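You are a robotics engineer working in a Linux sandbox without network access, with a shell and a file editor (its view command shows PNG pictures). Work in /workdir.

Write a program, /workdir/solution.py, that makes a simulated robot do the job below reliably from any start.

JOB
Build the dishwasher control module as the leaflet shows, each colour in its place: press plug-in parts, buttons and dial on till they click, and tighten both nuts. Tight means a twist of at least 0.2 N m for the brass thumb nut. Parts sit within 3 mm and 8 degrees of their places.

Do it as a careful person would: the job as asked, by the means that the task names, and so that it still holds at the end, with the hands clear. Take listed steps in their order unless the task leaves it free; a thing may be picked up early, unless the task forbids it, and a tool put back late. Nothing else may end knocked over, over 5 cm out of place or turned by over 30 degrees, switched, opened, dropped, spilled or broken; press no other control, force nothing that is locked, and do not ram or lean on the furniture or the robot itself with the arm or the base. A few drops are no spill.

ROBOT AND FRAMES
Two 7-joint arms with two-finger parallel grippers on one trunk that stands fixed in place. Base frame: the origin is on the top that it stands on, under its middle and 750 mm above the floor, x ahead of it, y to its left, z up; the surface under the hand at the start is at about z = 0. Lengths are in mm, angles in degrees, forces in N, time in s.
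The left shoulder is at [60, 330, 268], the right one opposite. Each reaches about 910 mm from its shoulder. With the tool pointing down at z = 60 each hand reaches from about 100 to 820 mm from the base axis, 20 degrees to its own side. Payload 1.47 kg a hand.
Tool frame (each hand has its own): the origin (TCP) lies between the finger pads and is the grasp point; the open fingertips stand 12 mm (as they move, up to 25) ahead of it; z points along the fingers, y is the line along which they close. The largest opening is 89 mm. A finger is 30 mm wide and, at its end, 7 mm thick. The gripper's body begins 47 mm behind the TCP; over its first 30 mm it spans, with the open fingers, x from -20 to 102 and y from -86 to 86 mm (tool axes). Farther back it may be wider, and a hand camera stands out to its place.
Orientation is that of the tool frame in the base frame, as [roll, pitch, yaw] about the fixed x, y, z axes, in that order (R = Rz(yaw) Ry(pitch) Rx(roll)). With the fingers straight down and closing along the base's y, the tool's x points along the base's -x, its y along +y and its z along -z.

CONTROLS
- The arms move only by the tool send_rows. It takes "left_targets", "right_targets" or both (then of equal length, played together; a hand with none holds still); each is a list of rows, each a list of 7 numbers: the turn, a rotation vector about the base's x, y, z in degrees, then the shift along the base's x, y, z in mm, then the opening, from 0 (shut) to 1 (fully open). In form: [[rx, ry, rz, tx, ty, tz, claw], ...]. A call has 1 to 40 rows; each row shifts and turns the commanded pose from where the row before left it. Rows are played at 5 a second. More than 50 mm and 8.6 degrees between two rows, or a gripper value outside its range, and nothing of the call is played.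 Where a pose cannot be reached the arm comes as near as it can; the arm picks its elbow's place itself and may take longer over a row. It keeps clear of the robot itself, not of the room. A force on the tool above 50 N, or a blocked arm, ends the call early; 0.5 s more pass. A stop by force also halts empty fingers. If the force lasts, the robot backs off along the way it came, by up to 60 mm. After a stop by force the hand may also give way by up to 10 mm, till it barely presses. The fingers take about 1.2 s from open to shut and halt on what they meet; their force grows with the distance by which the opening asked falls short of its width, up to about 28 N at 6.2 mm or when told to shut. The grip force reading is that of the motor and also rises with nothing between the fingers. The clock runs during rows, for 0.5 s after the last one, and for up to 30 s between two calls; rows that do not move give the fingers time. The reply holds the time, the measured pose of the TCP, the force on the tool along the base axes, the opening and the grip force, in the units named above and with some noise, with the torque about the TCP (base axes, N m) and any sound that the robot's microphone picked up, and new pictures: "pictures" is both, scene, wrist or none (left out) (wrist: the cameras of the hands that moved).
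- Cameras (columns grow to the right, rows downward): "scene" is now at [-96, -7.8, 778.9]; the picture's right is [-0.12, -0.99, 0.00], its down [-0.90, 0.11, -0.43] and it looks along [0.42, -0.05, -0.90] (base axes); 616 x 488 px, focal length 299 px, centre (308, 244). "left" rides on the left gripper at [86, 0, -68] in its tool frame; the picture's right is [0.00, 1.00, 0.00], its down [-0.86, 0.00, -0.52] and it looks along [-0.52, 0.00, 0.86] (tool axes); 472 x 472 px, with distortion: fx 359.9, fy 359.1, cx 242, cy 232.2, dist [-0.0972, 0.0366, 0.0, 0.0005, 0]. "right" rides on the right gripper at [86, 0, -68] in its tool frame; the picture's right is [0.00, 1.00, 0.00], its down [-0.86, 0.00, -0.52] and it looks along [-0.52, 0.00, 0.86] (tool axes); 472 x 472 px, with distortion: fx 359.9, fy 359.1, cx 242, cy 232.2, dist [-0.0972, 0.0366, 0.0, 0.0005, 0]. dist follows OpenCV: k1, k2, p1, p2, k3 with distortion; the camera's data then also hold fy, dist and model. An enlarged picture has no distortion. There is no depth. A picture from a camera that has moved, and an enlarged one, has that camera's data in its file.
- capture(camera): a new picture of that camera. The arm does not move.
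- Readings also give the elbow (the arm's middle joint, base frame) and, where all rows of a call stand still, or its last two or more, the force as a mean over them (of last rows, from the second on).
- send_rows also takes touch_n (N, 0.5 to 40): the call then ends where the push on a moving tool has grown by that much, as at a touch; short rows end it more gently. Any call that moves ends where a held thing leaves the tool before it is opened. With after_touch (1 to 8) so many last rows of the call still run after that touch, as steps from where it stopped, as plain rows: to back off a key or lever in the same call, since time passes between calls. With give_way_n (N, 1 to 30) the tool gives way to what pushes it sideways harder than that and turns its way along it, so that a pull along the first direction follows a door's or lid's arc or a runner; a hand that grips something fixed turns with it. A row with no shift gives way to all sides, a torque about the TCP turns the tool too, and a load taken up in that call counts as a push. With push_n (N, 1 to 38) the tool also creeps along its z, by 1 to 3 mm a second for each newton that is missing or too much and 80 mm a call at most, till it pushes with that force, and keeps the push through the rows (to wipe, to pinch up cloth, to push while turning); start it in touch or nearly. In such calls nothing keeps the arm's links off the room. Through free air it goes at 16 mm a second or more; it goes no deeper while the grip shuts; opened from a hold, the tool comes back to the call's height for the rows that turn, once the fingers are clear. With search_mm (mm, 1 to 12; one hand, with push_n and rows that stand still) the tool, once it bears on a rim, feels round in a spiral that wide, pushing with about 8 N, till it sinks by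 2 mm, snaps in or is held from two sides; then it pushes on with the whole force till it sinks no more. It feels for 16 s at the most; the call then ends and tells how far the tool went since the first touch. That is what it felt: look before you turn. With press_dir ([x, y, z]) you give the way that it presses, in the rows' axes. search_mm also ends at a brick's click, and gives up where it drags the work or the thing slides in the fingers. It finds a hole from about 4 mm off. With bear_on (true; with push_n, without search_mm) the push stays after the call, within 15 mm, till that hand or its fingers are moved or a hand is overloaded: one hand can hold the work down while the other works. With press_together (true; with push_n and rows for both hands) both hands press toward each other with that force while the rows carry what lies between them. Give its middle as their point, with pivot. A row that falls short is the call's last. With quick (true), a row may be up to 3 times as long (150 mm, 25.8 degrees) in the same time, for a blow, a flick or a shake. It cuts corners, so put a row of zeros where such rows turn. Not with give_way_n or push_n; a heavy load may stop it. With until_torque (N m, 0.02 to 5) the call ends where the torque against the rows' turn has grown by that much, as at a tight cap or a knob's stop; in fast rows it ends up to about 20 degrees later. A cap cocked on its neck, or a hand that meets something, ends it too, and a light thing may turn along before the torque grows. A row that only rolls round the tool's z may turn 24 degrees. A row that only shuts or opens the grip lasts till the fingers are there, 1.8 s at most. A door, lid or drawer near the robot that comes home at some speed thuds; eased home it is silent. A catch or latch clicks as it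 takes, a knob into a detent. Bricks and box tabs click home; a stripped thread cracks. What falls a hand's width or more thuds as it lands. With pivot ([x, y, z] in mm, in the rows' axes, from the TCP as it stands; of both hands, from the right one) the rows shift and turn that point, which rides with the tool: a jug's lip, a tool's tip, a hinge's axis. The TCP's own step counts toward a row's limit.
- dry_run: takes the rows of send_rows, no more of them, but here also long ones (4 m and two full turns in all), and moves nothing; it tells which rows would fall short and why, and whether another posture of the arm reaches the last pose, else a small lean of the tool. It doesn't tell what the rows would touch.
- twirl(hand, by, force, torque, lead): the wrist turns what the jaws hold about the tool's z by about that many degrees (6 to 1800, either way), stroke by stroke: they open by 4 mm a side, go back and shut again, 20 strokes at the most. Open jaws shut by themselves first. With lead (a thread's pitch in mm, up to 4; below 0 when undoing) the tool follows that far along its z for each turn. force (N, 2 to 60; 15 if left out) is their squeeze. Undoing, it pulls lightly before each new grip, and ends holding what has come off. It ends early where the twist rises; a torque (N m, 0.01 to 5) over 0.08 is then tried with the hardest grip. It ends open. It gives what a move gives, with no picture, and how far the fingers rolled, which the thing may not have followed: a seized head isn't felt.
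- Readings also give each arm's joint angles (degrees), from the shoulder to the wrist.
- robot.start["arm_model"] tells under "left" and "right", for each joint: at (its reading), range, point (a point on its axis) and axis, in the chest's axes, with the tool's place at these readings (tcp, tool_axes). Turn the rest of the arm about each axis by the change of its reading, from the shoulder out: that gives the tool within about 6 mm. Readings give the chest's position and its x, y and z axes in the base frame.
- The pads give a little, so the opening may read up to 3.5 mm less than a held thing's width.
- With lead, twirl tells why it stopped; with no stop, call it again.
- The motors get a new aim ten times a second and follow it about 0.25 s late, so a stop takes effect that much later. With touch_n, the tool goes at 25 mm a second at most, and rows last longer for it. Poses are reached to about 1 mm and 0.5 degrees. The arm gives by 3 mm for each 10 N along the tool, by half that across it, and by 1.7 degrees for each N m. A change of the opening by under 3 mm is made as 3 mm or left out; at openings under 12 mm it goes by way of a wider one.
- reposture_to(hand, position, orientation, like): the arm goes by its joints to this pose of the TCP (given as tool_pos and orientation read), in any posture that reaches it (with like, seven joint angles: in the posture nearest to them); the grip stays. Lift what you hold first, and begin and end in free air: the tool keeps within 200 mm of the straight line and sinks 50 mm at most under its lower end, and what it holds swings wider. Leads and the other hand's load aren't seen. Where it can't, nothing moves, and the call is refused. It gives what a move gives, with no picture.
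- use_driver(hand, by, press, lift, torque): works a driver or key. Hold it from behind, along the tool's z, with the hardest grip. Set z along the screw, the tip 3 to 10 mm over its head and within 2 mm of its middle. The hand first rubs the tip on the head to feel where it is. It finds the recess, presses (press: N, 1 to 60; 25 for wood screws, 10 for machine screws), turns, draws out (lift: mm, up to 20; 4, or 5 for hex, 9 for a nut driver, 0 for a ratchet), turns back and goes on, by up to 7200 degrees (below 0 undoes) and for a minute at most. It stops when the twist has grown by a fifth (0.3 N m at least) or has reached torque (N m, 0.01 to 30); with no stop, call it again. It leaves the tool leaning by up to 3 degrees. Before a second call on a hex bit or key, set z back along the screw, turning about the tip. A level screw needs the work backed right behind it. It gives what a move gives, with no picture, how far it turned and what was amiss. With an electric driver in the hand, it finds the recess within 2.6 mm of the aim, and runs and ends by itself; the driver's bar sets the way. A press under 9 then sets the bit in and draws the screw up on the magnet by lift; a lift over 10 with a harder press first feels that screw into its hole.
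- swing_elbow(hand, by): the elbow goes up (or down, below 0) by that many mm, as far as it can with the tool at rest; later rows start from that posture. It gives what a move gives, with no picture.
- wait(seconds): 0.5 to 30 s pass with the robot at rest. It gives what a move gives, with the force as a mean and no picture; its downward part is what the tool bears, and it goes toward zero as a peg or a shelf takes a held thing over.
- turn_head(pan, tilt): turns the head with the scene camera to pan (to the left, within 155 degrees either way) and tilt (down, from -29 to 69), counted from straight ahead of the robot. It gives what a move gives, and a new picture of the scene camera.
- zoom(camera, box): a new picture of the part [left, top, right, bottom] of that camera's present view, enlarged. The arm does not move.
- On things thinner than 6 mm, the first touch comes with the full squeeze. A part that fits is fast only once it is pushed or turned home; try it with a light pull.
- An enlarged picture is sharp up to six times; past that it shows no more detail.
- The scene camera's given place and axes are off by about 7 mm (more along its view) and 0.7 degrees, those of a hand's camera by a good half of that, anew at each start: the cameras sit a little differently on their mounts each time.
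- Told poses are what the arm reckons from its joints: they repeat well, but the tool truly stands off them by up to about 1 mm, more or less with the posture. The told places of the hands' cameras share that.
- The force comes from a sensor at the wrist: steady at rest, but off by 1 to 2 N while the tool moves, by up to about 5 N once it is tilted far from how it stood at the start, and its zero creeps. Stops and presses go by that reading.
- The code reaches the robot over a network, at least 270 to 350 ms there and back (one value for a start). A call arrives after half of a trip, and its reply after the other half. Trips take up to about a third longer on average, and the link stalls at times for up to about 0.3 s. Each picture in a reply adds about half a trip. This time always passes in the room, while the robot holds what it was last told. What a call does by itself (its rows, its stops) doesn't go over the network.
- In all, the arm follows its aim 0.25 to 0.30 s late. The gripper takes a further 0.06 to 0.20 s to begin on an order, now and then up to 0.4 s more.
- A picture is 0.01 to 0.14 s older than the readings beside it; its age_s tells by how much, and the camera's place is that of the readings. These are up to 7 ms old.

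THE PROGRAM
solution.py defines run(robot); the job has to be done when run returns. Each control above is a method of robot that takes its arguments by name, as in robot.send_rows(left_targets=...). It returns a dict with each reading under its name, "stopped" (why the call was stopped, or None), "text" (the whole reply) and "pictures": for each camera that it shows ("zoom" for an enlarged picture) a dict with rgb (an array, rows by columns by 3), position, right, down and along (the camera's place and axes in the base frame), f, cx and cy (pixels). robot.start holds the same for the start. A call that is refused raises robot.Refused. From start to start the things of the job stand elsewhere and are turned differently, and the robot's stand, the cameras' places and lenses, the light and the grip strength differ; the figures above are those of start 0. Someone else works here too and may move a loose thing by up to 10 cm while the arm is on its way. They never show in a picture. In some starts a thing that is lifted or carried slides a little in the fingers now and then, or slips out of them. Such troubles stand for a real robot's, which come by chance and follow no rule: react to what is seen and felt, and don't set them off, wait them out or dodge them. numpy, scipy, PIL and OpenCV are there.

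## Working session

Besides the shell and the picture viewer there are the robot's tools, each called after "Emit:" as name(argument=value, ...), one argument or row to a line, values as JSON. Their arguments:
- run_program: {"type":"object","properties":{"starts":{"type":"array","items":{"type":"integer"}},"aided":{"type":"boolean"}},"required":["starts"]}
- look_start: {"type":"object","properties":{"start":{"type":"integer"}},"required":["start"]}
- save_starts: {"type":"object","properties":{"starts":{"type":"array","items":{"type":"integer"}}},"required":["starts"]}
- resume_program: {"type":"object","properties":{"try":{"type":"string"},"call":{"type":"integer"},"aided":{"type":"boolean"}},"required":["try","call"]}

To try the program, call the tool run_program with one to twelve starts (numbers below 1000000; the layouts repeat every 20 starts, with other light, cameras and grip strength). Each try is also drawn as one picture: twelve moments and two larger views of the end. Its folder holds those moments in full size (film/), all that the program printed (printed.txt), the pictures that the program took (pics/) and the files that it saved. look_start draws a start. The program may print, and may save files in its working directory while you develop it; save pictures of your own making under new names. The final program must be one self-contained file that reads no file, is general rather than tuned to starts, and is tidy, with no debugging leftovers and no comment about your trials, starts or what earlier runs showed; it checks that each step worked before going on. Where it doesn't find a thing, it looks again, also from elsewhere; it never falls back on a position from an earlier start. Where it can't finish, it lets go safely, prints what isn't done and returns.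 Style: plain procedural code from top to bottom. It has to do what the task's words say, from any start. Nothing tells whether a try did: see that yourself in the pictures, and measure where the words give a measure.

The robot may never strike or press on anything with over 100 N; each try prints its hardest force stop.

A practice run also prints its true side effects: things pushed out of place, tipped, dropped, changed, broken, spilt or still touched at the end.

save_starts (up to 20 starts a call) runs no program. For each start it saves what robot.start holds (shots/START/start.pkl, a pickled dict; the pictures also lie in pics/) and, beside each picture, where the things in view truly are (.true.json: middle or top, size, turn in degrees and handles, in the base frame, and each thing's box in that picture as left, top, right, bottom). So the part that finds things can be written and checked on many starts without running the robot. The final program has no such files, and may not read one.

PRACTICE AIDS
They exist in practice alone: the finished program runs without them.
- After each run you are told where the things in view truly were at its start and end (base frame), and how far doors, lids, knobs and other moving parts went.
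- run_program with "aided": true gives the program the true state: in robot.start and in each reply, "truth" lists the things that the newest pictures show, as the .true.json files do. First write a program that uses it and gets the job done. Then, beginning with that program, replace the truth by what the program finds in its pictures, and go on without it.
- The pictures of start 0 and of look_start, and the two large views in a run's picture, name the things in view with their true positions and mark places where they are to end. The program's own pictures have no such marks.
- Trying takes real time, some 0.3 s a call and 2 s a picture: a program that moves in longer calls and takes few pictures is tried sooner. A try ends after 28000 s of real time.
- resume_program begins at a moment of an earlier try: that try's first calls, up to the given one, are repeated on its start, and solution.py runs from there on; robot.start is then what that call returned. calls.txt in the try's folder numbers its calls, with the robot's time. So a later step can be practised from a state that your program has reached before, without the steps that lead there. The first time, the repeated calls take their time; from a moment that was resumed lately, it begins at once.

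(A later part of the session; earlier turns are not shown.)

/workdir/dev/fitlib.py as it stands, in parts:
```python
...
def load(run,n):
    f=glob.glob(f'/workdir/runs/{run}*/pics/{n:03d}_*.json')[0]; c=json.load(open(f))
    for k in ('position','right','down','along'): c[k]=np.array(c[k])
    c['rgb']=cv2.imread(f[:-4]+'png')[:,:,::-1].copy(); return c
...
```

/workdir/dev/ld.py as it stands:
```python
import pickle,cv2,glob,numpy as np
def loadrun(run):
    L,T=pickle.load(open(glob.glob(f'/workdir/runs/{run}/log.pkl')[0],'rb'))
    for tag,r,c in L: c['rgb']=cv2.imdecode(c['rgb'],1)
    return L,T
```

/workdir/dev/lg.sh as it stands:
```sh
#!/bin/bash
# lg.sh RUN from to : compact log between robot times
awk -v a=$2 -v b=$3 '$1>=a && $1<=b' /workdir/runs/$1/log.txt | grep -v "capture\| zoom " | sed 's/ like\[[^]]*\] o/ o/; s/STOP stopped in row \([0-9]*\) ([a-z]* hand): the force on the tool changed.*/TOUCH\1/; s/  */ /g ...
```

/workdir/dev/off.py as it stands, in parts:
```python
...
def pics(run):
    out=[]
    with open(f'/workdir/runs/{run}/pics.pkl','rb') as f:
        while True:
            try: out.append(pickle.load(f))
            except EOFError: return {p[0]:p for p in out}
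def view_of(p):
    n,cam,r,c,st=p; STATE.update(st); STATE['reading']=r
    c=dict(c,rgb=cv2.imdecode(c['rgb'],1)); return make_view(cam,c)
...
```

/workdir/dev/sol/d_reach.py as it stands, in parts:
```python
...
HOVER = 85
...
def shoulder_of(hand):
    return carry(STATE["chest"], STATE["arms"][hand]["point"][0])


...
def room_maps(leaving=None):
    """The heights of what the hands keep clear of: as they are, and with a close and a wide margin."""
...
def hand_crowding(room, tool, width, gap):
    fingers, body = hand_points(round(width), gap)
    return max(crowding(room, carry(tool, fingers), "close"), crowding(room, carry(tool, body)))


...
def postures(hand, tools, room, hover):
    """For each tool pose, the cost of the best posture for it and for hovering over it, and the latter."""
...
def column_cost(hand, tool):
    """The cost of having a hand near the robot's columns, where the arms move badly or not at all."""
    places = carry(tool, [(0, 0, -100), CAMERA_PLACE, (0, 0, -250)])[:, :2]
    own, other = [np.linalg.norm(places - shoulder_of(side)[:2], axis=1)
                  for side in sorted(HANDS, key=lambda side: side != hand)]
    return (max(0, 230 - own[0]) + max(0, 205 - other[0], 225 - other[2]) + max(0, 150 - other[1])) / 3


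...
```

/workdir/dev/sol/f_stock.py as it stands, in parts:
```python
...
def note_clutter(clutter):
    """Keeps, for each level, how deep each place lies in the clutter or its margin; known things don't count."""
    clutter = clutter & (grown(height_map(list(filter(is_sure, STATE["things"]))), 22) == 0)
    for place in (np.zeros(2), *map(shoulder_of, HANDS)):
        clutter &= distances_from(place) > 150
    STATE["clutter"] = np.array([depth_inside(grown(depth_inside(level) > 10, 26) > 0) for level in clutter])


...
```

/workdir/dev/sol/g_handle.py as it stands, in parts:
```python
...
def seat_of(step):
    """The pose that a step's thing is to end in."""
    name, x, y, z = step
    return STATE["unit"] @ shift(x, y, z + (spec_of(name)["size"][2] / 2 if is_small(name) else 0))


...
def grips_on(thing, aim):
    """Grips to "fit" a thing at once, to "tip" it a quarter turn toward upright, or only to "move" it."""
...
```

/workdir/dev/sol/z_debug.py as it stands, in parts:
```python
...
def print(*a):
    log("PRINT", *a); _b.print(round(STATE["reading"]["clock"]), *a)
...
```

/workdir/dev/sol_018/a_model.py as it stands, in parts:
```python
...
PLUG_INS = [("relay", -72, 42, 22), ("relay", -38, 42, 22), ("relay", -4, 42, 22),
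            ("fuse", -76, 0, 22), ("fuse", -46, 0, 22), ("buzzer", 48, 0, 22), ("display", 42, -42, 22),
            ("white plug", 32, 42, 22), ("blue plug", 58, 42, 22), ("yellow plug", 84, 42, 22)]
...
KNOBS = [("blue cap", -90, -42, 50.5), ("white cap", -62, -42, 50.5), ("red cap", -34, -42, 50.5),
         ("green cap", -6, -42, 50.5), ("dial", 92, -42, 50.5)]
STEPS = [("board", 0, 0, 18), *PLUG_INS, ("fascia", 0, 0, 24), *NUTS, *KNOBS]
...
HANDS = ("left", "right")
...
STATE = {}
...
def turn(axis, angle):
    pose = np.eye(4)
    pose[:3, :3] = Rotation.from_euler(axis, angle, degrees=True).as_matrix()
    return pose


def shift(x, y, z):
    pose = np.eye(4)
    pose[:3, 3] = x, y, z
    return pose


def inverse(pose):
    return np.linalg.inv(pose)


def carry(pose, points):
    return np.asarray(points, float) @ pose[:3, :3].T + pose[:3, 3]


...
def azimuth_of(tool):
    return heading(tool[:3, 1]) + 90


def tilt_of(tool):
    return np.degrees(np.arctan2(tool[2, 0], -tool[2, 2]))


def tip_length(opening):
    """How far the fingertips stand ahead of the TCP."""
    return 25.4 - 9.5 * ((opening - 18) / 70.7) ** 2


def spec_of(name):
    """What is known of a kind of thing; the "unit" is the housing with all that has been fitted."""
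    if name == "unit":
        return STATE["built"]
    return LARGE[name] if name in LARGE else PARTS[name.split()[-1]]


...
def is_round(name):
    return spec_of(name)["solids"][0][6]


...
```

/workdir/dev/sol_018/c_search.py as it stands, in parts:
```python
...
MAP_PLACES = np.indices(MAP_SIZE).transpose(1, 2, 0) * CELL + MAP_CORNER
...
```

```bash
cd /workdir; s=23; n=$(grep -n "can't be reached" runs/020_start$s/log.txt | head -1 | cut -d: -f1); sed -n "$((n-40)),$((n+4))p" runs/020_start$s/log.txt | cut -c1-170 | uniq -c -f1 | cut -c5-; grep -c "dry" runs/020_start*/log.txt;  grep -c "dry NO" runs/020_start*/log.txt
```

```text
  1   988.9 #481 l send 1  [380.   50.7  25.8] az90 t66.0 F[-3.3, -2.0, 2.6] Tz-0.51 o 24.0  
  1   990.8 #482 l send 5  [379.8  51.1 110.7] az90 t66.0 F[-3.2, -1.9, 2.5] Tz-0.49 o 24.0  
  1   990.8 == ROUND ('white plug', 32, 42, 22)
  1   990.8     plan_grip white plug cost 4.1 right fit gap5 [380.   69.7  33.3] az180 t0.0 (0.2s)
  1   994.2 #483 l send 10  [380.3  51.3 320.5] az90 t66.0 F[-3.0, -2.0, 2.6] Tz-0.47 o 24.0  
  1   996.7 #484 l repo 0  [304.3 355.2 329.4] az76 t2.9 j[  2. -20.   1. 120.  -9. 110.  77.] like[  3. -20.   0. 120.  -9. 110.  78.] o 24.0  
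  1   999.5 #485 l repo 0  [229.7 660.  340.1] az60 t0.0 j[-64. -21.   1. 119.   1.  82.  -3.] like[-63. -21.   0. 119.   0.  82.  -3.] o 24.0  
  1   999.5     plan_grip white plug cost 4.1 right fit gap5 [380.   69.7  33.3] az180 t0.0 (0.2s)
  1  1003.0 #486 r repo 0  [ 305.1 -295.2  229. ] az60 t-0.0 j[ 11. -47.  -2. 155.  -2.  72. -50.] like[ 10. -47.  -2. 155.  -1.  72. -51.] o 18.0  
  1  1005.6 #487 r repo 0  [379.9  70.4 118.2] az180 t0.1 j[  49.   16.    2.  116.   -1.   48. -128.] like[  51.   16.    0.  116.   -0.   48. -129.] o 18.0  
  1  1005.6 #488 zoom right
  1  1005.6     identify [380.  70.] -> white plug q0.81 [379.9  66.9   9. ] yaw-1.2 lean0.4 (0.3s)
  1  1005.6     plan_grip white plug cost 0.1 right fit gap5 [379.9  66.9  33.3] az179 t0.0 (0.2s)
  1  1007.8 #489 r send 1  [380.   69.8 118.7] az180 t0.1 F[0.6, 0.0, -0.3] Tz-0.01 o 22.0  
  1  1009.5 #490 r send 4  [380.3  66.6  65. ] az179 t0.0 F[0.3, 0.2, -0.2] Tz-0.02 o 22.0  
  1  1011.7 #491 r send 7 {'touch_n': 4} [379.6  66.3  39.1] az179 t0.0 F[0.4, 0.0, -0.1] Tz-0.01 o 22.0  
  1  1013.1 #492 r send 3 {'touch_n': 4} [379.8  66.6  33.6] az178 t0.0 F[0.7, -0.1, -0.2] Tz-0.01 o 22.0  
  1  1014.8 #493 r send 1  [379.8  66.5  33.6] az178 t0.0 F[0.7, -0.1, -0.3] Tz-0.01 o 12.0  
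  1  1016.4 #494 r send 4 {'touch_n': 9} [379.9  66.7  43.5] az178 t0.0 F[0.4, -0.1, -0.4] Tz-0.01 o 12.0  
  1  1018.3 #495 r send 5  [379.8  66.6 118.9] az178 t0.0 F[0.5, 0.0, -0.5] Tz-0.02 o 12.0  
  1  1021.1 #496 r repo 0  [ 258.8 -118.5  140.8] az88 t0.5 j[ 45. -30.   1. 160.   1.  50. -42.] like[ 47. -29.  -0. 160.   1.  50. -41.] o 12.0  
  1  1021.1     seated_tool [ 258.6 -118.1   55.6] az88 t0.4 (0.0s)
  1  1022.9 #497 r send 4  [ 258.  -118.2   87.7] az87 t0.3 F[0.6, 0.0, -0.3] Tz0.0 o 12.0  
  1  1022.9 #498 zoom right
  1  1022.9     check_hold white plug q0.72 [-1.   0.3 -0.  -0.   0.   0. ] slid q0.56 [ 0.6  0.3  2.   0.  -0.   0. ]
  1  1022.9     check_seat white plug q0.53 [ 1.3 -0.3 -0.9]
  1  1022.9     seated_tool [ 258.1 -118.3   55.6] az87 t0.4 (0.0s)
  1  1025.1 #499 r send 3  [ 258.4 -118.1   69.5] az87 t0.5 F[0.4, 0.1, -0.1] Tz-0.01 o 12.0  
  1  1026.6 #500 r send 3 {'touch_n': 3} [ 258.3 -118.5   64.7] az87 t0.6 F[0.4, -0.1, -0.3] Tz-0.01 o 12.0  
  1  1028.9 #501 r send 16 {'touch_n': 3} [ 258.2 -118.5   59.2] az87 t0.1 F[0.3, 0.1, -0.1] Tz-0.01 o 12.0  STOP stopped in row 8 (right hand): the force on the tool changed
  1  1031.7 #502 r send 2 {'push_n': 14, 'search_mm': 3} [ 257.7 -119.7   55.6] az87 t0.3 F[0.0, -0.6, 1.1] Tz-0.04 o 12.0 snap STOP stopped in row 2 (right hand): it sank an
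  1  1033.8 #503 r send 6 {'push_n': 1} [ 257.9 -119.4   55.6] az87 t0.4 F[0.4, -0.1, 0.0] Tz-0.04 o 12.0  
  1  1035.8 #504 r send 1  [ 258.  -119.4   55.6] az87 t0.4 F[0.3, 0.2, 0.0] Tz-0.01 o 18.0  
  1  1035.8     add_to_unit DONE ('white plug', 32, 42, 22) clicked True (0.0s)
  1  1037.7 #505 r send 5  [ 257.5 -119.4  140.1] az87 t0.4 F[0.4, 0.1, 0.0] Tz-0.01 o 18.0  
  1  1037.7 == ROUND ('blue plug', 58, 42, 22)
  1  1037.7     dry NO
  1  1037.7     dry ok
  1  1037.7     dry NO
  1  1037.7     plan_grip blue plug cost 100.0  (0.4s)
  1  1037.7 PRINT Setback: the blue plug can't be reached
  1  1037.7 == ROUND ('blue plug', 58, 42, 22)
  1  1042.0 #506 r repo 0  [ 341.4 -358.9  234.6] az43 t17.7 j[-11. -47.  -6. 157.  13.  62. -64.] like[-12. -47.  -5. 157.  13.  63. -64.] o 18.0  
  1  1043.8 #507 r repo 0  [ 424.9 -600.6  329.9] az0 t36.0 j[-47. -23.   1. 134.  35.  49. -65.] like[-47. -24.   1. 134.  35.  49. -65.] o 18.0  
  1  1045.8 #508 r send 1  [ 425.2 -599.5  329.5] az0 t36.0 F[1.1, -1.4, -1.5] Tz0.12 o 88.8  
runs/020_start21/log.txt:32
runs/020_start22/log.txt:49
runs/020_start23/log.txt:19
runs/020_start25/log.txt:62
runs/020_start26/log.txt:6
runs/020_start28/log.txt:16
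runs/020_start29/log.txt:231
runs/020_start30/log.txt:18
runs/020_start32/log.txt:20
runs/020_start35/log.txt:106
runs/020_start36/log.txt:52
runs/020_start39/log.txt:18
runs/020_start21/log.txt:0
runs/020_start22/log.txt:3
runs/020_start23/log.txt:2
runs/020_start25/log.txt:0
runs/020_start26/log.txt:0
runs/020_start28/log.txt:0
runs/020_start29/log.txt:22
runs/020_start30/log.txt:0
runs/020_start32/log.txt:0
runs/020_start35/log.txt:4
runs/020_start36/log.txt:0
runs/020_start39/log.txt:0
```

```bash
cd /workdir/dev; cat off.py; sed -n 1,60p mock.py
```

```text
import sys,glob,time,pickle; sys.path.insert(0,'/workdir/dev')
for f in sorted(glob.glob('/workdir/dev/sol/[a-y]_*.py')): exec(compile(open(f).read(),f,'exec'))
from ld import loadrun; from sheet import sheet
np.set_printoptions(precision=2,suppress=True,linewidth=200)
def reset(): STATE.update(mount={h:np.eye(4) for h in HANDS},things=[],trays=[])
def V(r,c):
    STATE['reading']=r
    h=min(HANDS,key=lambda h:np.linalg.norm(np.array(r[h+'_tool_pos'])-c['position']))
    return make_view(h,c)
def draw(v,shape,pose,txt='',k=1):
    im=cv2.resize(v['rgb'][:,:,::-1].astype(np.uint8),None,fx=k,fy=k); P,_=visible_edges(v,shape,pose)
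    for u,w in (project(v,carry(pose,P))+.5)*k-.5: cv2.circle(im,(int(u*16),int(w*16)),18,(255,0,255),-1,cv2.LINE_AA,4)
    cv2.putText(im,txt,(5,24),0,.8,(0,0,255),2); return im
def tw(T): return np.r_[T[:3,3],Rotation.from_matrix(T[:3,:3]).as_rotvec(degrees=True)]
ALL=sorted({n for n,*_ in PLUG_INS+NUTS+KNOBS})
def setup(s,L,fast=True):
    M=pickle.load(open('/workdir/dev/mounts.pkl','rb')); STATE['mount']=M[s]
    import os
    f=f'/workdir/dev/cache/{s}.pkl'; os.makedirs('/workdir/dev/cache',exist_ok=True)
    if not os.path.exists(f):
        vs=[V(r,c) for tag,r,c in L if tag=='survey']; D={}
        D['trays']=[fit_large('tray',vs,g,3)[1] for sc,g in rough_places('tray',vs) if sc>.45]
        for n in ('housing','board','fascia'):
            D[n]=max(((sc*q,p) for sc,g in rough_places(n,vs) for q,p in [fit_large(n,vs,shift(0,0,8*(n!='housing'))@g,12)]),key=lambda e:e[0])[1]
        pickle.dump(D,open(f,'wb'))
    D=pickle.load(open(f,'rb')); STATE['trays']=D['trays']; return D
def pics(run):
    out=[]
    with open(f'/workdir/runs/{run}/pics.pkl','rb') as f:
        while True:
            try: out.append(pickle.load(f))
            except EOFError: return {p[0]:p for p in out}
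def view_of(p):
    n,cam,r,c,st=p; STATE.update(st); STATE['reading']=r
    c=dict(c,rgb=cv2.imdecode(c['rgb'],1)); return make_view(cam,c)
def plain(v,txt='',size=None):
    im=v['rgb'][:,:,::-1].astype(np.uint8).copy(); cv2.putText(im,txt,(5,30),0,1,(0,0,255),2)
    return cv2.resize(im,(size,size),interpolation=cv2.INTER_AREA) if size else im
def grid(ims,cols,size=300,out='/workdir/dev/s1.png'):
    ims=[cv2.resize(i,(size,size),interpolation=cv2.INTER_AREA) for i in ims]; ims+=[0*ims[0]]*(-len(ims)%cols)
    cv2.imwrite(out,np.vstack([np.hstack(ims[k:k+cols]) for k in range(0,len(ims),cols)]))
def idlog(run):
    import re; out=[]; n=None
    for l in open(f'/workdir/runs/{run}/log.txt'):
        m=re.search(r'#(\d+) zoom',l)
        if m: n=int(m[1])
        m=re.search(r'identify \[([^]]*)\] -> (.*) \(',l)
        if m: out.append((n,np.array(m[1].split(),float),m[2]))
    return out
# planner-only mock: real survey pictures for the clutter, true poses for the things, ideal kinematics
import sys,glob,time,pickle,json; sys.path.insert(0,'/workdir/dev')
for f in sorted(glob.glob('/workdir/dev/sol/[a-y]_*.py')): exec(compile(open(f).read(),f,'exec'))
from ld import loadrun
np.set_printoptions(precision=0,suppress=True,linewidth=200)
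def nm(n):
    for k in ('relay','fuse','buzzer','display','nut','dial'):
        if k in n: return k
    if 'plug' in n: return n.split()[0]+' plug'
    if 'cap' in n: return n.split()[0]+' cap'
class Robot:
    class Refused(Exception): pass
    def __init__(s,start): s.start=start; s.r=dict(start); s.n=Counter()
    def put(s,h,T,q):
        q,short=solve_arm(h,T[None],np.array([q],float)); T=arm_frames(h,q)[0][0]
        s.r=dict(s.r); s.r[h+'_tool_pos']=T[:3,3]; s.r[h+'_orientation']=Rotation.from_matrix(T[:3,:3]).as_euler('xyz',degrees=True); s.r[h+'_joint angles']=q[0]; s.r['stopped']=None; return s.r
    def reposture_to(s,hand,position,orientation,like):
        s.n['repost']+=1; s.n[f'z{int(position[2]//50*50)}']+=1; return s.put(hand,shift(*position)@turn('xyz',orientation),like)
    def dry_run(s,**k): return dict(text="")
    def send_rows(s,left_targets=None,right_targets=None,**k):
        h='left' if left_targets else 'right'; T=tool_pose(h); s.n['rows']+=1
        for row in left_targets or right_targets: T=nudged(T,np.r_[row[3:6],row[:3]],np.eye(3))
        s.r[h+'_opening']=max(row[6]*88.7,W[0])
        return s.put(h,T,joints_of(h))
W=[0]
_take=take
def take(g):
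    W[0]=g['width']; _take(g); print('  ',g['thing']['name'],g['hand'],g['aim'],f"c{g['cost']:.0f} gap{g['gap']}",g['tool'][:3,3],f"az{azimuth_of(g['tool']):.0f} t{tilt_of(g['tool']):.0f}",joints_of(g['hand'])) if g['aim']!='fit' or g['cost']>8 or not is_small(g['thing']['name']) else 0
_psd=plan_setting_down
def plan_setting_down(l):
    g=_psd(l); print('      down',f"c{g['cost']:.0f}",g['tool'][:3,3],f"az{azimuth_of(g['tool']):.0f} t{tilt_of(g['tool']):.0f}",g['joints']); return g
def look_again(*a): pass
def close_up(*a): pass
def measure_unit(hand,az): unit_close_ups(hand,az)
def take_stock(): raise KeyboardInterrupt
def fit(step):
    h=STATE['load']['hand']; a=carry_to_seat(step); go(h,seated_tool(step,a))
    if step[0]=='nut':
        w=joints_of(h)[6]*STATE["arms"][h]["axis"][0][2]; print('   nut',h,tool_pose(h)[:3,3],[clear_roll(h,tool_pose(h),w,k,room_maps()) for k in (1,-1)],joints_of(h))
    let_go(3); add_to_unit(step); lift(h,HOVER)
lay_in=screw_on=press_in=fit
for s in map(int,sys.argv[1:]):
    t0=time.time(); print('start',s)
    R=Robot(pickle.load(open(f'/workdir/shots/{s}/start.pkl','rb'))); begin(R)
    L,T=loadrun(f'012_start{s}'); D=pickle.load(open(f'/workdir/dev/cache/{s}.pkl','rb')); STATE['mount']=pickle.load(open('/workdir/dev/mounts.pkl','rb'))[s]
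    keep=STATE['reading']; vs=[]
    for tag,r,c in L:
        if tag=='survey': STATE['reading']=r; vs.append(make_view(min(HANDS,key=lambda h:np.linalg.norm(np.array(r[h+'_tool_pos'])-c['position'])),c))
    STATE['reading']=keep
    STATE["homes"]={n:D[n] for n in("board","fascia")}; STATE.update(unit=D['housing'],trays=[dict(name='tray',pose=p) for p in D['trays']],things=[dict(name=n,pose=D[n]) for n in('board','fascia')],stale=False)
    CL=clutter_maps(vs,grown(height_map(STATE['things']+STATE['trays']+[dict(name='unit',pose=STATE['unit'])]),16)>0)
    for t in T:
        if 'centre' in t and nm(t['name']) and max(t.get('size',[99]))<50:
            n=nm(t['name']); P=shift(*t['centre'])@turn('z',t['yaw'])
            if t['tilt']>45: P=P@turn('x',90)
            else: P=P@turn('x',t['tilt'])
            STATE['things'].append(dict(name=n,pose=settled(n,P) if t['tilt']<5 or t['tilt']>85 else P))
    note_clutter(CL)
    if missing_names(): print('missing',missing_names())
    for h in HANDS:
```

```bash
cd /workdir; cat dev/sol/a_model.py | sed -n 1,200p
```

```text
"""Builds the dishwasher control module in the order of its leaflet.

Things are found with the hand cameras by fitting their edges. Lengths are in mm, angles in
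degrees, and a pose is a 4 x 4 matrix in the base frame.
"""
from collections import Counter
from functools import lru_cache
from itertools import islice, product

import cv2
import numpy as np
from scipy.spatial.transform import Rotation


# ---------------------------------------------------------------------------------------------
# The kit
# ---------------------------------------------------------------------------------------------

def box(x, y, width, depth, low, high):
    """An upright block; with low equal to high, a flat rectangular mark."""
    return x, y, width, depth, low, high, False


def disc(x, y, radius, low, high):
    """An upright cylinder; with low equal to high, a flat round mark."""
    return x, y, 2 * radius, 2 * radius, low, high, True


# Small parts about their middles. "marked" is the end (1 top, -1 bottom) that bears a mark or a
# hole, "bare" is how much of the lower end the fingers leave free.
PARTS = {
    "relay": dict(size=(20, 16, 22), marked=1, bare=8, solids=[box(0, 0, 19.7, 15.7, -10.8, 10.8)]),
    "fuse": dict(size=(12, 12, 18), marked=0, bare=8,
                 solids=[disc(0, 0, 6, -7.6, 8.3), disc(0, 0, 6, -6, -6), disc(0, 0, 5, -9, -7.6),
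                         disc(0, 0, 3, 9.2, 9.2)]),
    "buzzer": dict(size=(18, 18, 17), marked=1, bare=8, solids=[disc(0, 0, 9, -8.2, 8.2)]),
    "display": dict(size=(46, 20, 22), marked=0, bare=8,
                    solids=[box(0, 0, 45.7, 19.7, -10.8, 10.8), box(0, 0, 42, 16, 11, 11)]),
    "plug": dict(size=(14, 12, 18), marked=1, bare=8, solids=[box(0, 0, 13.8, 11.8, -8.9, 8.9)]),
    "nut": dict(size=(26, 26, 15), marked=0, bare=3,
                solids=[disc(0, 0, 12.7, -2.5, 6.7), disc(0, 0, 3.2, 7.5, 7.5), disc(0, 0, 8, -7.5, -2.5)]),
    "cap": dict(size=(18, 18, 13), marked=-1, bare=3, solids=[disc(0, 0, 9, -6.2, 5.8)]),
    "dial": dict(size=(28, 28, 18), marked=-1, bare=3, solids=[disc(0, 0, 13.8, -8.7, 8.2)]),
}

# The leaflet's steps: a part's name, and where its foot is to stand in the housing's frame.
PLUG_INS = [("relay", -72, 42, 22), ("relay", -38, 42, 22), ("relay", -4, 42, 22),
            ("fuse", -76, 0, 22), ("fuse", -46, 0, 22), ("buzzer", 48, 0, 22), ("display", 42, -42, 22),
            ("white plug", 32, 42, 22), ("blue plug", 58, 42, 22), ("yellow plug", 84, 42, 22)]
NUTS = [("nut", -108, 10, 50), ("nut", 108, 10, 50)]
KNOBS = [("blue cap", -90, -42, 50.5), ("white cap", -62, -42, 50.5), ("red cap", -34, -42, 50.5),
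         ("green cap", -6, -42, 50.5), ("dial", 92, -42, 50.5)]
STEPS = [("board", 0, 0, 18), *PLUG_INS, ("fascia", 0, 0, 24), *NUTS, *KNOBS]

# Colour ranges: hue (degrees), saturation, brightness (0 to 255).
COLOURS = {
    "relay": ((10, 42), (.45, 1), (70, 255)), "fuse": ((-12, 26), (.35, 1), (35, 255)),
    "buzzer": ((-180, 180), (0, .5), (0, 105)), "display": ((-180, 180), (0, .3), (95, 255)),
    "nut": ((25, 62), (.3, 1), (50, 255)), "dial": ((-180, 180), (0, .35), (45, 255)),
    "white": ((-180, 180), (0, .28), (106, 255)), "blue": ((-165, -115), (.4, 1), (50, 255)),
    "yellow": ((44, 75), (.45, 1), (80, 255)), "red": ((-18, 14), (.55, 1), (60, 255)),
    "green": ((95, 170), (.35, 1), (45, 255)),
}


def socket(name, x, y):
    width, depth, _ = PARTS[name.split()[-1]]["size"]
    is_round = width == depth
    return [(x, y, width + 5.4 + .6 * is_round, depth + 5.4 + .6 * is_round, 2, 10, is_round)]


# Large things about the middles of their undersides. Those that are carried have a "grip": where
# the fingertips go, with the heading of the camera beside them and the width between them.
STUDS = [(x, y) for _, x, y, _ in NUTS]
STEMS = [(x, y) for _, x, y, _ in KNOBS]
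STUD_SOLIDS = [disc(x, y, 7, 6, 18) for x, y in STUDS] + [disc(x, y, 3, 18, 58) for x, y in STUDS]
LARGE = {
    "housing": dict(size=(280, 160), solids=(
        [box(0, 0, 280, 160, 0, 6)]
        + [box(0, y, 264, 2.8, 6, 24) for y in (-70.6, 70.6)]
        + [box(x, 0, 2.8, 144, 6, 24) for x in (-130.6, 130.6)]
        + [box(0, y, 200, 4, 6, 18) for y in (-42, 0, 42)] + STUD_SOLIDS)),
    "board": dict(size=(240, 120), grip=(0, 0, 10), heading=90, width=34, solids=(
        [box(0, 0, 240, 120, 0, 2), box(0, 0, 34, 20, 2, 25), box(0, 0, 18, 28, 2, 21)]
        + [solid for name, x, y, _ in PLUG_INS for solid in socket(name, x, y)]
        + [disc(x, y, 3.5, 2, 2) for x, y in STUDS] + [disc(80, y, 3.5, 2, 12) for y in (6, -8)]
        + [box(x, y, 12, 12, 2, 6.7) for x, y in STEMS] + [disc(x, y, 5, 6.7, 31.5) for x, y in STEMS]
        + [disc(x, y, 3, 31.5, 42 if x > 0 else 39) for x, y in STEMS])),
    "fascia": dict(size=(264, 144), grip=(0, 8, 29), heading=0, width=12, solids=(
        [box(0, 0, 264, 144, 0, 26), box(0, 8, 95.5, 11.6, 34, 41), box(42, -42, 44, 18, 26, 26)]
        + [disc(x, y, 3.5, 26, 26) for x, y in STUDS] + [disc(x, y, 6.4, 26, 26) for x, y in STEMS])),
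    "tray": dict(size=(280, 250), solids=(
        [box(0, 0, 280, 250, 0, 8)]
        + [box(0, y, 280, 5, 8, 11) for y in (-122.5, 122.5)]
        + [box(x, 0, 5, 250, 8, 11) for x in (-137.5, 137.5)])),
}
TRAY_TOP = 8
TRAY_RIM = 11
THREAD_PITCH = 1.0
THREAD_LENGTH = 6.0

# ---------------------------------------------------------------------------------------------
# The robot, and what the program knows as it goes
# ---------------------------------------------------------------------------------------------

HANDS = ("left", "right")
FULL_OPENING = 88.7
CAMERA_PLACE = np.array([86.4, 0, -67.5])
CAMERA_AXES = np.array([[0, 1, 0], [-.857, 0, -.5153], [-.5153, 0, .857]]).T

STATE = {}


class Setback(Exception):
    """A step went wrong in a way that looking again and retrying may mend."""


# ---------------------------------------------------------------------------------------------
# Geometry
# ---------------------------------------------------------------------------------------------

UP = np.array([0, 0, 1.])


def turn(axis, angle):
    pose = np.eye(4)
    pose[:3, :3] = Rotation.from_euler(axis, angle, degrees=True).as_matrix()
    return pose


def shift(x, y, z):
    pose = np.eye(4)
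    pose[:3, 3] = x, y, z
    return pose


def inverse(pose):
    return np.linalg.inv(pose)


def carry(pose, points):
    return np.asarray(points, float) @ pose[:3, :3].T + pose[:3, 3]


def nudged(pose, step, axes):
    """The pose shifted by step[:3] and turned about its own origin by step[3:], along these axes."""
    moved = pose.copy()
    moved[:3, :3] = Rotation.from_rotvec(axes @ step[3:], degrees=True).as_matrix() @ pose[:3, :3]
    moved[:3, 3] += axes @ step[:3]
    return moved


def wrap(angle):
    return (angle + 180) % 360 - 180


def heading(vector):
    return np.degrees(np.arctan2(vector[1], vector[0]))


def lean_of(pose):
    """The angle between a thing's own z and the vertical."""
    return np.degrees(np.arccos(np.clip(pose[2, 2], -1, 1)))


def raised(pose, height):
    return shift(0, 0, height) @ pose


def turn_between(pose, goal):
    """The rotation vector that turns a pose into the goal, or rows of them."""
    rotation = goal[..., :3, :3] @ np.swapaxes(pose[..., :3, :3], -1, -2)
    return Rotation.from_matrix(rotation).as_rotvec(degrees=True)


def laid_flat(pose, z):
    return shift(*pose[:2, 3], z) @ turn("z", heading(pose[:3, 0]))


def apart(pose, other):
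    return np.linalg.norm(pose[:3, 3] - other[:3, 3])


def alike(pose, other, distance, angle):
    return apart(pose, other) < distance and np.linalg.norm(turn_between(pose, other)) < angle


def pointing(azimuth, tilt=0):
    """The tool's attitude: fingers down, camera toward the azimuth, camera side raised by the tilt."""
    return turn("z", azimuth) @ turn("y", -tilt) @ turn("x", 180)


def azimuth_of(tool):
    return heading(tool[:3, 1]) + 90


def tilt_of(tool):
    return np.degrees(np.arctan2(tool[2, 0], -tool[2, 2]))
```

```bash
cd /workdir/dev; export OMP_NUM_THREADS=1; cat > t40.py <<'EOF'
exec(open('/workdir/dev/off.py').read())
def keeps_off_itself(h,t): return True
for s,n,step in ((22,408,PLUG_INS[9]),(35,526,PLUG_INS[8]),(35,526,PLUG_INS[9]),(29,1077,KNOBS[4])):
    P=pics(f'020_start{s}'); v=view_of(P[n]); R=pickle.load(open(f'/workdir/shots/{s%20}/start.pkl','rb')); STATE['arms']=R['arm_model']; STATE['chest']=shift(*R['chest position']); STATE['failures']=[]
    note_clutter(np.array([MAP_PLACES[...,0]>600]*3))
    print(s,step,seat_of(step)[:3,3],[shoulder_of(h) for h in HANDS])
    _, depth, height = spec_of(step[0])["size"]
    hold = shift(0, 0, tip_length(depth) + spec_of(step[0])["bare"] - height / 2) @ turn("x", 180)
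    room=room_maps()
    for h in HANDS:
        for a in ((0,180) if not is_round(step[0]) else range(0,360,45)):
            tool=seat_of(step)@turn('z',a)@inverse(hold)
            c,j=postures(h,tool[None],room,HOVER)
            print('  ',h,f'az{azimuth_of(tool):.0f} col{column_cost(h,tool):.0f} crowd{hand_crowding(room,tool,depth,3):.0f} post{c[0]:.0f}',j[0].round())
print(STATE['arms']['right']['range'])
EOF
python3 t40.py; grep -h "start\b\|no clear" /workdir/runs/020_start22/calls.txt | head -3; sed -n 400,412p /workdir/runs/020_start22/calls.txt | cut -c1-400
```

```text
22 ('yellow plug', 84, 42, 22) [ 167.38 -207.58   31.  ] [array([ 60. , 330.1, 267.9]), array([  60. , -329.9,  267.9])]
   left az185 col32 crowd0 post2 [ 79.  20.  -0. 106.   0.  54. -96.]
   left az5 col21 crowd0 post1 [ 79.  20.  -0. 106.   0.  54.  84.]
   right az185 col22 crowd0 post1162 [  49.  -73.   -0. -182.   -0.   74. -136.]
   right az5 col22 crowd0 post1161 [  49.  -73.    0. -182.    0.   74.   44.]
35 ('blue plug', 58, 42, 22) [ 149.81 -193.72   31.  ] [array([ 60., 330., 268.]), array([  60., -330.,  268.])]
   left az191 col30 crowd0 post1 [ 80.  17.  -0. 110.   0.  53. -89.]
   left az11 col21 crowd0 post1 [ 80.  17.  -0. 110.   0.  53.  91.]
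   right az191 col22 crowd0 post1163 [  57.  -72.    0. -182.    0.   74. -134.]
   right az11 col22 crowd0 post1162 [  57.  -72.    0. -182.    0.   74.   46.]
35 ('yellow plug', 84, 42, 22) [ 124.25 -198.48   31.  ] [array([ 60., 330., 268.]), array([  60., -330.,  268.])]
   left az191 col37 crowd0 post1 [ 83.  17.  -0. 110.   0.  53. -86.]
   left az11 col26 crowd0 post1 [ 83.  17.  -0. 110.   0.  53.  94.]
   right az191 col28 crowd0 post1138 [  64.  -80.    0. -180.    0.   80. -127.]
   right az11 col28 crowd0 post1138 [  64.  -80.    0. -180.    0.   80.   53.]
29 ('dial', 92, -42, 50.5) [ 163.29 -188.83   59.5 ] [array([ 59.9, 330. , 267.9]), array([  59.9, -330. ,  267.9])]
   left az-75 col20 crowd0 post0 [ 79.  15.   0. 109.  -0.  56.   4.]
   left az-30 col17 crowd0 post1 [ 79.  15.   0. 109.  -0.  56.  49.]
   left az15 col17 crowd0 post1 [ 79.  15.   0. 109.  -0.  56.  94.]
   left az60 col17 crowd0 post1 [ 79.  15.   0. 109.  -0.  56. 139.]
   left az105 col17 crowd0 post4 [  21.   32.   68.  107.  -33.   63. -153.]
   left az150 col17 crowd0 post1 [  79.   15.    0.  109.   -0.   56. -131.]
   left az195 col27 crowd0 post1 [ 79.  15.   0. 109.  -0.  56. -86.]
   left az240 col37 crowd100 post1 [ 79.  15.   0. 109.  -0.  56. -41.]
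   right az-75 col18 crowd0 post208 [  8. -84.  39. 170.  39.  92.  88.]
   right az-30 col18 crowd0 post207 [  8. -84.  39. 170.  39.  92.  43.]
   right az15 col18 crowd0 post207 [  8. -84.  39. 170.  39.  92.  -2.]
   right az60 col18 crowd0 post207 [  8. -84.  39. 170.  39.  92. -47.]
   right az105 col18 crowd0 post208 [  8. -84.  39. 170.  39.  92. -92.]
   right az150 col18 crowd0 post208 [   8.  -84.   39.  170.   39.   92. -137.]
   right az195 col18 crowd0 post208 [ 100.  -84.  -39.  170.  -39.   92. -102.]
   right az240 col18 crowd100 post208 [  8. -84.  39. 170.  39.  92. 133.]
[[-175.0, 175.0], [-116.0, 118.0], [-175.0, 175.0], [-3.0, 181.0], [-175.0, 175.0], [-95.0, 178.0], [-175.0, 175.0]]
400 768.9 s zoom
401 770.9 s send_rows
402 772.3 s send_rows
403 774.8 s send_rows
404 777.9 s send_rows
405 779.9 s send_rows
406 781.4 s send_rows
407 783.2 s send_rows
408 783.7 s dry_run
409 784.0 s dry_run
410 786.5 s send_rows
411 788.6 s reposture_to
412 790.3 s reposture_to
```

```bash
cd /workdir/dev; export OMP_NUM_THREADS=1; grep -h "plan_grip blue plug" ../runs/017_start3/log.txt ../runs/018_start3/log.txt ../runs/01[456]_start0/log.txt 2>/dev/null| cut -c1-150; cat > t41.py <<'EOF'
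exec(open('/workdir/dev/off.py').read())
def keeps_off_itself(h,t): return True
P=pics('020_start23'); v=view_of(P[498]); R=pickle.load(open(f'/workdir/shots/3/start.pkl','rb')); STATE['arms']=R['arm_model']; STATE['chest']=shift(*R['chest position']); STATE['failures']=[]; STATE['load']=None
note_clutter(np.array([MAP_PLACES[...,0]>600]*3))
th=[t for t in STATE['things'] if t['name']=='blue plug'][0]; print(th['pose'])
print([(t['name'],t['pose'][:3,3].round()) for t in STATE['trays']])
room=room_maps(th)
for h in HANDS:
  for aim in ('tip','move'):
    best={}
    for g in grips_on(th,aim):
        t=g['tool']; k=(round(azimuth_of(t)),round(tilt_of(t))); cr=hand_crowding(room,t,g['width'],g['gap'])
        if k not in best or g['cost']+cr<best[k][0]: best[k]=(g['cost']+cr,g,cr)
    for k,(c,g,cr) in best.items():
        t=g['tool']; pc,j=postures(h,t[None],room,HOVER)
        print(h,aim,k,f"base{g['cost']:.0f} crowd{cr:.0f} col{column_cost(h,t):.0f} post{pc[0]:.0f}",j[0].round())
import json
for s in range(20):
    T=json.load(open(f'/workdir/shots/{s}/pics/000_scene.true.json')) if 0 else None
EOF
python3 t41.py; ls /workdir/shots/3 /workdir/shots/3/pics; ls cache
```

```text
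[[  0.83  -0.    -0.55 143.25]
 [  0.55   0.01   0.83 269.68]
 [  0.    -1.     0.01   5.93]
 [  0.     0.     0.     1.  ]]
[('tray', array([307., 288.,   0.])), ('tray', array([ 308., -455.,   -0.]))]
left tip (123, -10) base0 crowd100 col51 post1543 [   3. -150.    3. -168.   13.  132.  133.]
left tip (123, -3) base2 crowd100 col47 post1355 [  31. -127.   -2. -169.   -0.  114.  155.]
left tip (123, 3) base4 crowd100 col43 post1190 [  37. -105.    1. -172.   -0.  100.  160.]
left move (123, 0) base24 crowd100 col42 post1230 [  36. -111.   -0. -171.   -0.  102.  159.]
left move (123, -15) base25 crowd100 col51 post1619 [ -30. -157.    3. -169.   27.  142.  112.]
left move (123, 25) base27 crowd100 col28 post6 [  7. -63.  44. 172.  25.  87. 140.]
left move (123, 45) base29 crowd100 col17 post5 [ -1. -31.  53. 161.  11.  85. 156.]
left move (213, 0) base24 crowd100 col42 post1227 [  36. -111.    0. -171.    0.  102. -111.]
left move (213, -15) base25 crowd100 col44 post1178 [-101. -145. -211. -137. -101.  187. -145.]
left move (213, 25) base27 crowd100 col34 post1116 [  46.  -90.  -58. -183.  -34.   97. -101.]
left move (213, 45) base29 crowd100 col27 post4 [  29.  -39.  -44.  169.   -2.   81. -143.]
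left move (-57, 0) base24 crowd100 col42 post1226 [  36. -111.    0. -171.   -0.  102.  -21.]
left move (-57, -15) base25 crowd0 col33 post1156 [  43.  -69.    1. -180.   -3.   84.  -13.]
left move (-57, 25) base27 crowd100 col56 post1636 [ -86. -155.  -51. -168.   12.  153.  -83.]
left move (-57, 45) base29 crowd100 col63 post1147 [-105. -111.  -26. -167.    1.  139. -143.]
left move (33, 0) base24 crowd100 col42 post1227 [  36. -111.   -0. -171.   -0.  102.   69.]
left move (33, -15) base25 crowd100 col38 post1108 [  13.  -83.   -4. -176.    7.   90.   45.]
left move (33, 25) base27 crowd100 col44 post1121 [  75. -211.  -48. -135. -100.  189.   45.]
left move (33, 45) base29 crowd100 col42 post23 [ 156.  -70.  -52.  176.  -45.  117. -173.]
right tip (123, -10) base0 crowd100 col94 post5 [ 48.  61.  65.  73. -56.  88. -13.]
right tip (123, -3) base2 crowd100 col85 post1 [ 83.  36.   0.  86.  -2.  61. -39.]
right tip (123, 3) base4 crowd100 col76 post1 [ 82.  32.   0.  93.   2.  53. -43.]
right move (123, 0) base24 crowd100 col78 post1 [ 82.  33.  -0.  91.   0.  56. -41.]
right move (123, -15) base25 crowd100 col97 post102 [ 85.  43.   1.  72. -10.  77. -34.]
right move (123, 25) base27 crowd100 col48 post1 [ 75.  23.   4. 112.  32.  31. -71.]
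right move (123, 45) base29 crowd100 col27 post2 [  68.   22.    8.  117.   76.   30. -114.]
right move (213, 0) base24 crowd100 col55 post2 [  82.   33.   -0.   91.    0.   56. -131.]
right move (213, -15) base25 crowd100 col52 post2 [  87.   27.   -1.  104.  -17.   42. -116.]
right move (213, 25) base27 crowd100 col44 post3 [  77.   52.   -3.   58.   19.   90. -142.]
right move (213, 45) base29 crowd100 col35 post428 [  56.   83.   75.   25.  -36.  115. -121.]
right move (-57, 0) base24 crowd100 col41 post2 [ 82.  33.  -0.  91.   0.  56. 139.]
right move (-57, -15) base25 crowd0 col25 post2 [ 78.  26.   1. 105.  16.  39. 125.]
right move (-57, 25) base27 crowd100 col63 post103 [ 86.  55.   4.  52. -17.  94. 148.]
right move (-57, 45) base29 crowd100 col69 post801 [105.  83. -73.  22.  37. 118. 127.]
right move (33, 0) base24 crowd100 col41 post2 [82. 33.  0. 91. -0. 56. 49.]
right move (33, -15) base25 crowd100 col30 post2 [79. 42. -1. 74. 11. 75. 40.]
right move (33, 25) base27 crowd100 col44 post2 [ 90.  24.  -3. 109. -33.  36.  79.]
right move (33, 45) base29 crowd100 col48 post4 [ 66.  27.  29. 113. -81.  49. 118.]
/workdir/shots/3:
pics
start.pkl

/workdir/shots/3/pics:
000_left.json
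000_left.png
000_left.true.json
000_right.json
000_right.png
000_right.true.json
000_scene.json
000_scene.png
000_scene.true.json
0.pkl
1.pkl
2.pkl
3.pkl
4.pkl
5.pkl
6.pkl
7.pkl
8.pkl
9.pkl
```

```bash
cd /workdir/dev; export OMP_NUM_THREADS=1; ls ../runs | tr '\n' ' '; cat > t42.py <<'EOF'
exec(open('/workdir/dev/off.py').read())
import json
for s in range(20):
    found=None
    for c in ('scene','left','right'):
        try: T=json.load(open(f'/workdir/shots/{s}/pics/000_{c}.true.json'))
        except Exception as e: continue
        T=T if isinstance(T,list) else T.get('things',T)
        for t in T:
            if 'housing' in t['name']: found=t
    if not found: print(s,'none'); continue
    U=shift(*found['centre'][:2],0)@turn('z',found['yaw'])
    d=[(min(np.hypot(*(carry(U,(x,y,0))[:2]-(60,k))) for k in (330,-330)),n) for n,x,y,z in STEPS]
    d0=min(np.hypot(*carry(U,(x,y,0))[:2]) for n,x,y,z in STEPS)
    print(s,U[:2,3].round(),round(found['yaw']),[(round(a),n) for a,n in sorted(d)[:4]],'post',round(d0), {k:v for k,v in found.items() if k not in('centre','yaw','box','name')} if s==0 else '')
EOF
python3 t42.py
```

```text
002_start1 003_start0 004_start0 005_start0 006_start0 007_start0 007_start4 007_start7 008_start0 009_start0 010_start0 011_start0 012_start0 012_start1 012_start2 012_start3 012_start4 012_start5 012_start6 012_start7 012_start8 012_start9 013_start0 013_start10 013_start11 013_start12 013_start13 013_start2 013_start4 013_start7 014_start0 014_start4 015_start10 015_start13 015_start4 016_start0 017_start0 017_start11 017_start13 017_start14 017_start15 017_start16 017_start17 017_start18 017_start19 017_start2 017_start4 017_start7 018_start1 018_start10 018_start12 018_start15 018_start16 018_start19 018_start2 018_start3 018_start5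 018_start6 018_start8 018_start9 019_start19 020_start21 020_start22 020_start23 020_start25 020_start26 020_start28 020_start29 020_start30 020_start32 020_start35 020_start36 020_start39 0 [ 261. -117.] 144 [(249, 'white plug'), (249, 'blue plug'), (252, 'relay'), (253, 'yellow plug')] post 179 {'size': [280.0, 160.0, 59.0], 'tilt': 0, 'foot_top_z': [0.0, 59.0]}
1 [ 258. -117.] -17 [(223, 'blue cap'), (229, 'white cap'), (238, 'red cap'), (251, 'green cap')] post 175 
2 [ 247. -158.] -175 [(163, 'yellow plug'), (172, 'nut'), (183, 'blue plug'), (204, 'white plug')] post 196 
3 [218. -85.] -93 [(191, 'dial'), (212, 'nut'), (235, 'display'), (251, 'buzzer')] post 181 
4 [170.  59.] 77 [(200, 'yellow plug'), (206, 'nut'), (221, 'blue plug'), (243, 'white plug')] post 113 
5 [ 274. -156.] 171 [(192, 'yellow plug'), (206, 'blue plug'), (210, 'nut'), (223, 'white plug')] post 215 
6 [251. -55.] -18 [(279, 'blue cap'), (281, 'white cap'), (286, 'red cap'), (293, 'green cap')] post 152 
7 [ 219. -116.] 170 [(200, 'yellow plug'), (206, 'blue plug'), (215, 'white plug'), (229, 'nut')] post 148 
8 [ 273. -106.] -14 [(235, 'blue cap'), (244, 'white cap'), (256, 'red cap'), (270, 'green cap')] post 184 
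9 [182. -88.] -75 [(177, 'dial'), (212, 'display'), (212, 'nut'), (237, 'buzzer')] post 119 
10 [257. -97.] 133 [(261, 'relay'), (263, 'relay'), (263, 'relay'), (270, 'white plug')] post 178 
11 [ 245. -110.] -5 [(207, 'blue cap'), (219, 'white cap'), (234, 'red cap'), (250, 'green cap')] post 165 
12 [221. -87.] 155 [(247, 'white plug'), (247, 'blue plug'), (250, 'yellow plug'), (251, 'relay')] post 129 
13 [211. -96.] 81 [(179, 'nut'), (196, 'relay'), (211, 'fuse'), (226, 'blue cap')] post 181 
14 [177.  38.] 99 [(208, 'nut'), (224, 'yellow plug'), (242, 'dial'), (250, 'blue plug')] post 139 
15 [ 200. -141.] -170 [(148, 'yellow plug'), (164, 'nut'), (164, 'blue plug'), (183, 'white plug')] post 154 
16 [ 222. -108.] -23 [(226, 'white cap'), (227, 'blue cap'), (227, 'red cap'), (233, 'green cap')] post 139 
17 [ 244. -103.] -38 [(250, 'green cap'), (252, 'red cap'), (255, 'display'), (257, 'white cap')] post 168 
18 [ 283. -121.] 5 [(210, 'blue cap'), (231, 'white cap'), (239, 'nut'), (250, 'fuse')] post 212 
19 [233. -89.] 131 [(247, 'relay'), (249, 'relay'), (255, 'relay'), (266, 'white plug')] post 155 
```

```bash
cd /workdir; dev/lg.sh 020_start29 1095 1200 175 | head -70
```

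```text
 1097.1 #499 l send 3 [ 244.5 -157.5 70.2] az-75 t0.5 F[-0.5, 1.0, -0.1] o 11.8 
 1098.8 #500 l send 4 {touch_n: 3} [ 243.6 -158.3 64.7] az-75 t0.5 F[-0.5, 1.0, -0.2] o 11.8 
 1100.9 #501 l send 15 {touch_n: 3} [ 243.7 -158.1 59.7] az-75 t0.5 F[-0.4, 0.8, -0.1] o 11.8 TOUCH6
 1113.8 #502 l send 2 {push_n: 14, search_mm: 3} [ 242.7 -156.6 55.8] az-75 t1.2 F[0.0, 0.4, 0.5] o 11.8 snap STOP stopped in row 2 (left hand): it sank and bears again, or is
 1115.9 #503 l send 6 {push_n: 1} [ 242.7 -156.6 55.8] az-75 t1.2 F[-0.2, 0.5, 0.2] o 11.8 
 1117.2 #504 l send 1 [ 242.7 -156.6 55.7] az-75 t1.2 F[-0.7, 0.9, -0.2] o 18.1 
 1117.2 add_to_unit DONE (yellow plug, 84, 42, 22) clicked True
 1119.2 #505 l send 5 [ 242.6 -156.5 140.5] az-75 t1.2 F[-0.6, 0.8, -0.4] o 18.1 
 1119.2 == ROUND (fascia, 0, 0, 24)
 1119.2 dry ok
 1119.2 dry ok
 1119.2 dry ok
 1119.2 dry ok
 1119.2 dry NO
 1119.2 dry NO
 1119.2 plan_grip fascia cost 18.3 right fit gap8 [ 241.1 -420.1 65.1] az-87 t-15.0
 1124.7 #506 l repo 0 [236.5 251.4 239.9] az-7 t0.7 j[ 27. -62. -1. 159. -2. 82. 19.] o 18.1 
 1127.7 #507 l repo 0 [229.9 660.7 339.7] az60 t-0.2 j[-65. -20. 1. 119. 1. 82. -3.] o 18.1 
 1127.7 dry ok
 1127.7 dry ok
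 1127.7 dry ok
 1127.7 dry ok
 1127.7 dry ok
 1127.7 dry ok
 1127.7 dry ok
 1127.7 dry ok
 1127.7 dry ok
 1127.7 dry ok
 1127.7 plan_grip fascia cost 18.3 right fit gap8 [ 241.1 -420.1 65.1] az-87 t-15.0
 1127.7 dry ok
 1127.7 dry ok
 1137.7 #508 r repo 0 [ 193.6 -132.7 244.5] az-75 t15.1 j[ 61. -38. 4. 146. -8. 83. 140.] o 88.8 
 1137.7 measure_unit [180.8 -87.3 0. ] yaw-74.4 lean0.0
 1137.7 dry ok
 1137.7 dry ok
 1137.7 dry ok
 1137.7 dry ok
 1137.7 dry ok
 1137.7 dry ok
 1137.7 plan_grip fascia cost 15.2 right fit gap8 [ 241.1 -420.1 65.1] az-87 t-15.0
 1145.8 #511 r repo 0 [ 241.2 -420.4 149.5] az-87 t-15.4 j[-38. -44. -1. 165. 12. 69. 43.] o 88.8 
 1145.8 look_again fascia q0.77 [ 233.5 -412.5 9. ] yaw-86.8 lean0.3
 1145.8 dry ok
 1145.8 dry ok
 1145.8 dry ok
 1145.8 dry ok
 1145.8 dry ok
 1145.8 dry ok
 1145.8 plan_grip fascia cost 14.0 right fit gap8 [ 242.1 -418.4 64.9] az-87 t-14.8
 1151.7 #513 r send 1 [ 241.5 -420.2 149.7] az-87 t-15.3 F[1.6, 1.5, -0.2] Tz0.07 o 28.5 
 1153.4 #514 r send 4 [ 241.4 -418.6 97.5] az-87 t-14.6 F[1.4, 1.7, -0.2] Tz0.06 o 28.5 
 1155.7 #515 r send 7 {touch_n: 4} [ 242. -418.5 70.6] az-87 t-14.8 F[1.2, 1.0, 0.0] Tz0.05 o 28.5 
 1157.2 #516 r send 3 {touch_n: 4} [ 242.4 -418.5 64.9] az-87 t-14.8 F[1.2, 1.6, -0.1] Tz0.05 o 28.5 
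 1159.0 #517 r send 1 [ 242.4 -418.5 65. ] az-87 t-14.7 F[1.2, 1.6, 0.2] Tz0.05 o 11.8 
 1160.7 #518 r send 4 {touch_n: 9} [ 242.1 -418.4 74.9] az-87 t-14.7 F[1.2, 1.5, -2.2] Tz0.05 o 11.8 
 1162.6 #519 r send 5 [ 242.5 -418. 150.6] az-87 t-14.7 F[1.3, 1.0, -2.0] Tz0.05 o 11.8 
 1162.6 dry ok
 1162.6 dry ok
 1166.3 #520 r repo 0 [190.6 -92.2 164.8] az-75 t-15.2 j[ 51. -47. 3. 168. 18. 51. 116.] o 11.8 
 1166.3 check_hold fascia q0.70 [-0.5 -0.4 -0.1 -0.1 -0.2 -0.2] slid q0.77 [-0.4 -0.5 -0.5 0. -0.1 -0.4]
 1166.3 seated_tool [190. -92.1 79.5] az-75 t-14.9
 1168.8 #522 r send 4 [189.7 -92.8 131.7] az-75 t-14.9 F[1.6, 1.3, -2.1] Tz0.07 o 11.8 
 1168.8 seated_tool [190. -92.1 79.5] az-75 t-14.9
 1170.1 #523 r send 2 [190.4 -90.9 125.2] az-75 t-14.9 F[1.4, 1.3, -2.2] Tz0.06 o 11.8 
 1170.1 seated_tool [190. -92.1 79.5] az-75 t-14.9
 1176.0 #524 r send 35 {touch_n: 5} [190.3 -91.4 91.8] az-75 t-14.8 F[1.3, 1.4, -2.1] Tz0.07 o 11.8 TOUCH25
 1176.0 check_hold fascia q0.77 [ 0.3 -0.1 0.1 0.1 -0. 0. ] slid q0.77 [ 0.2 -0.1 0.2 0.1 -0.1 0. ]
 1176.0 seated_tool [189.8 -91.9 79.7] az-75 t-14.9
 1176.0 seated_tool [189.8 -91.9 79.7] az-75 t-14.9
 1178.1 #526 r send 12 {touch_n: 5} [190.6 -91.5 91.4] az-75 t-14.8 F[0.8, 1.0, -2.3] Tz0.05 o 11.8 TOUCH3
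```

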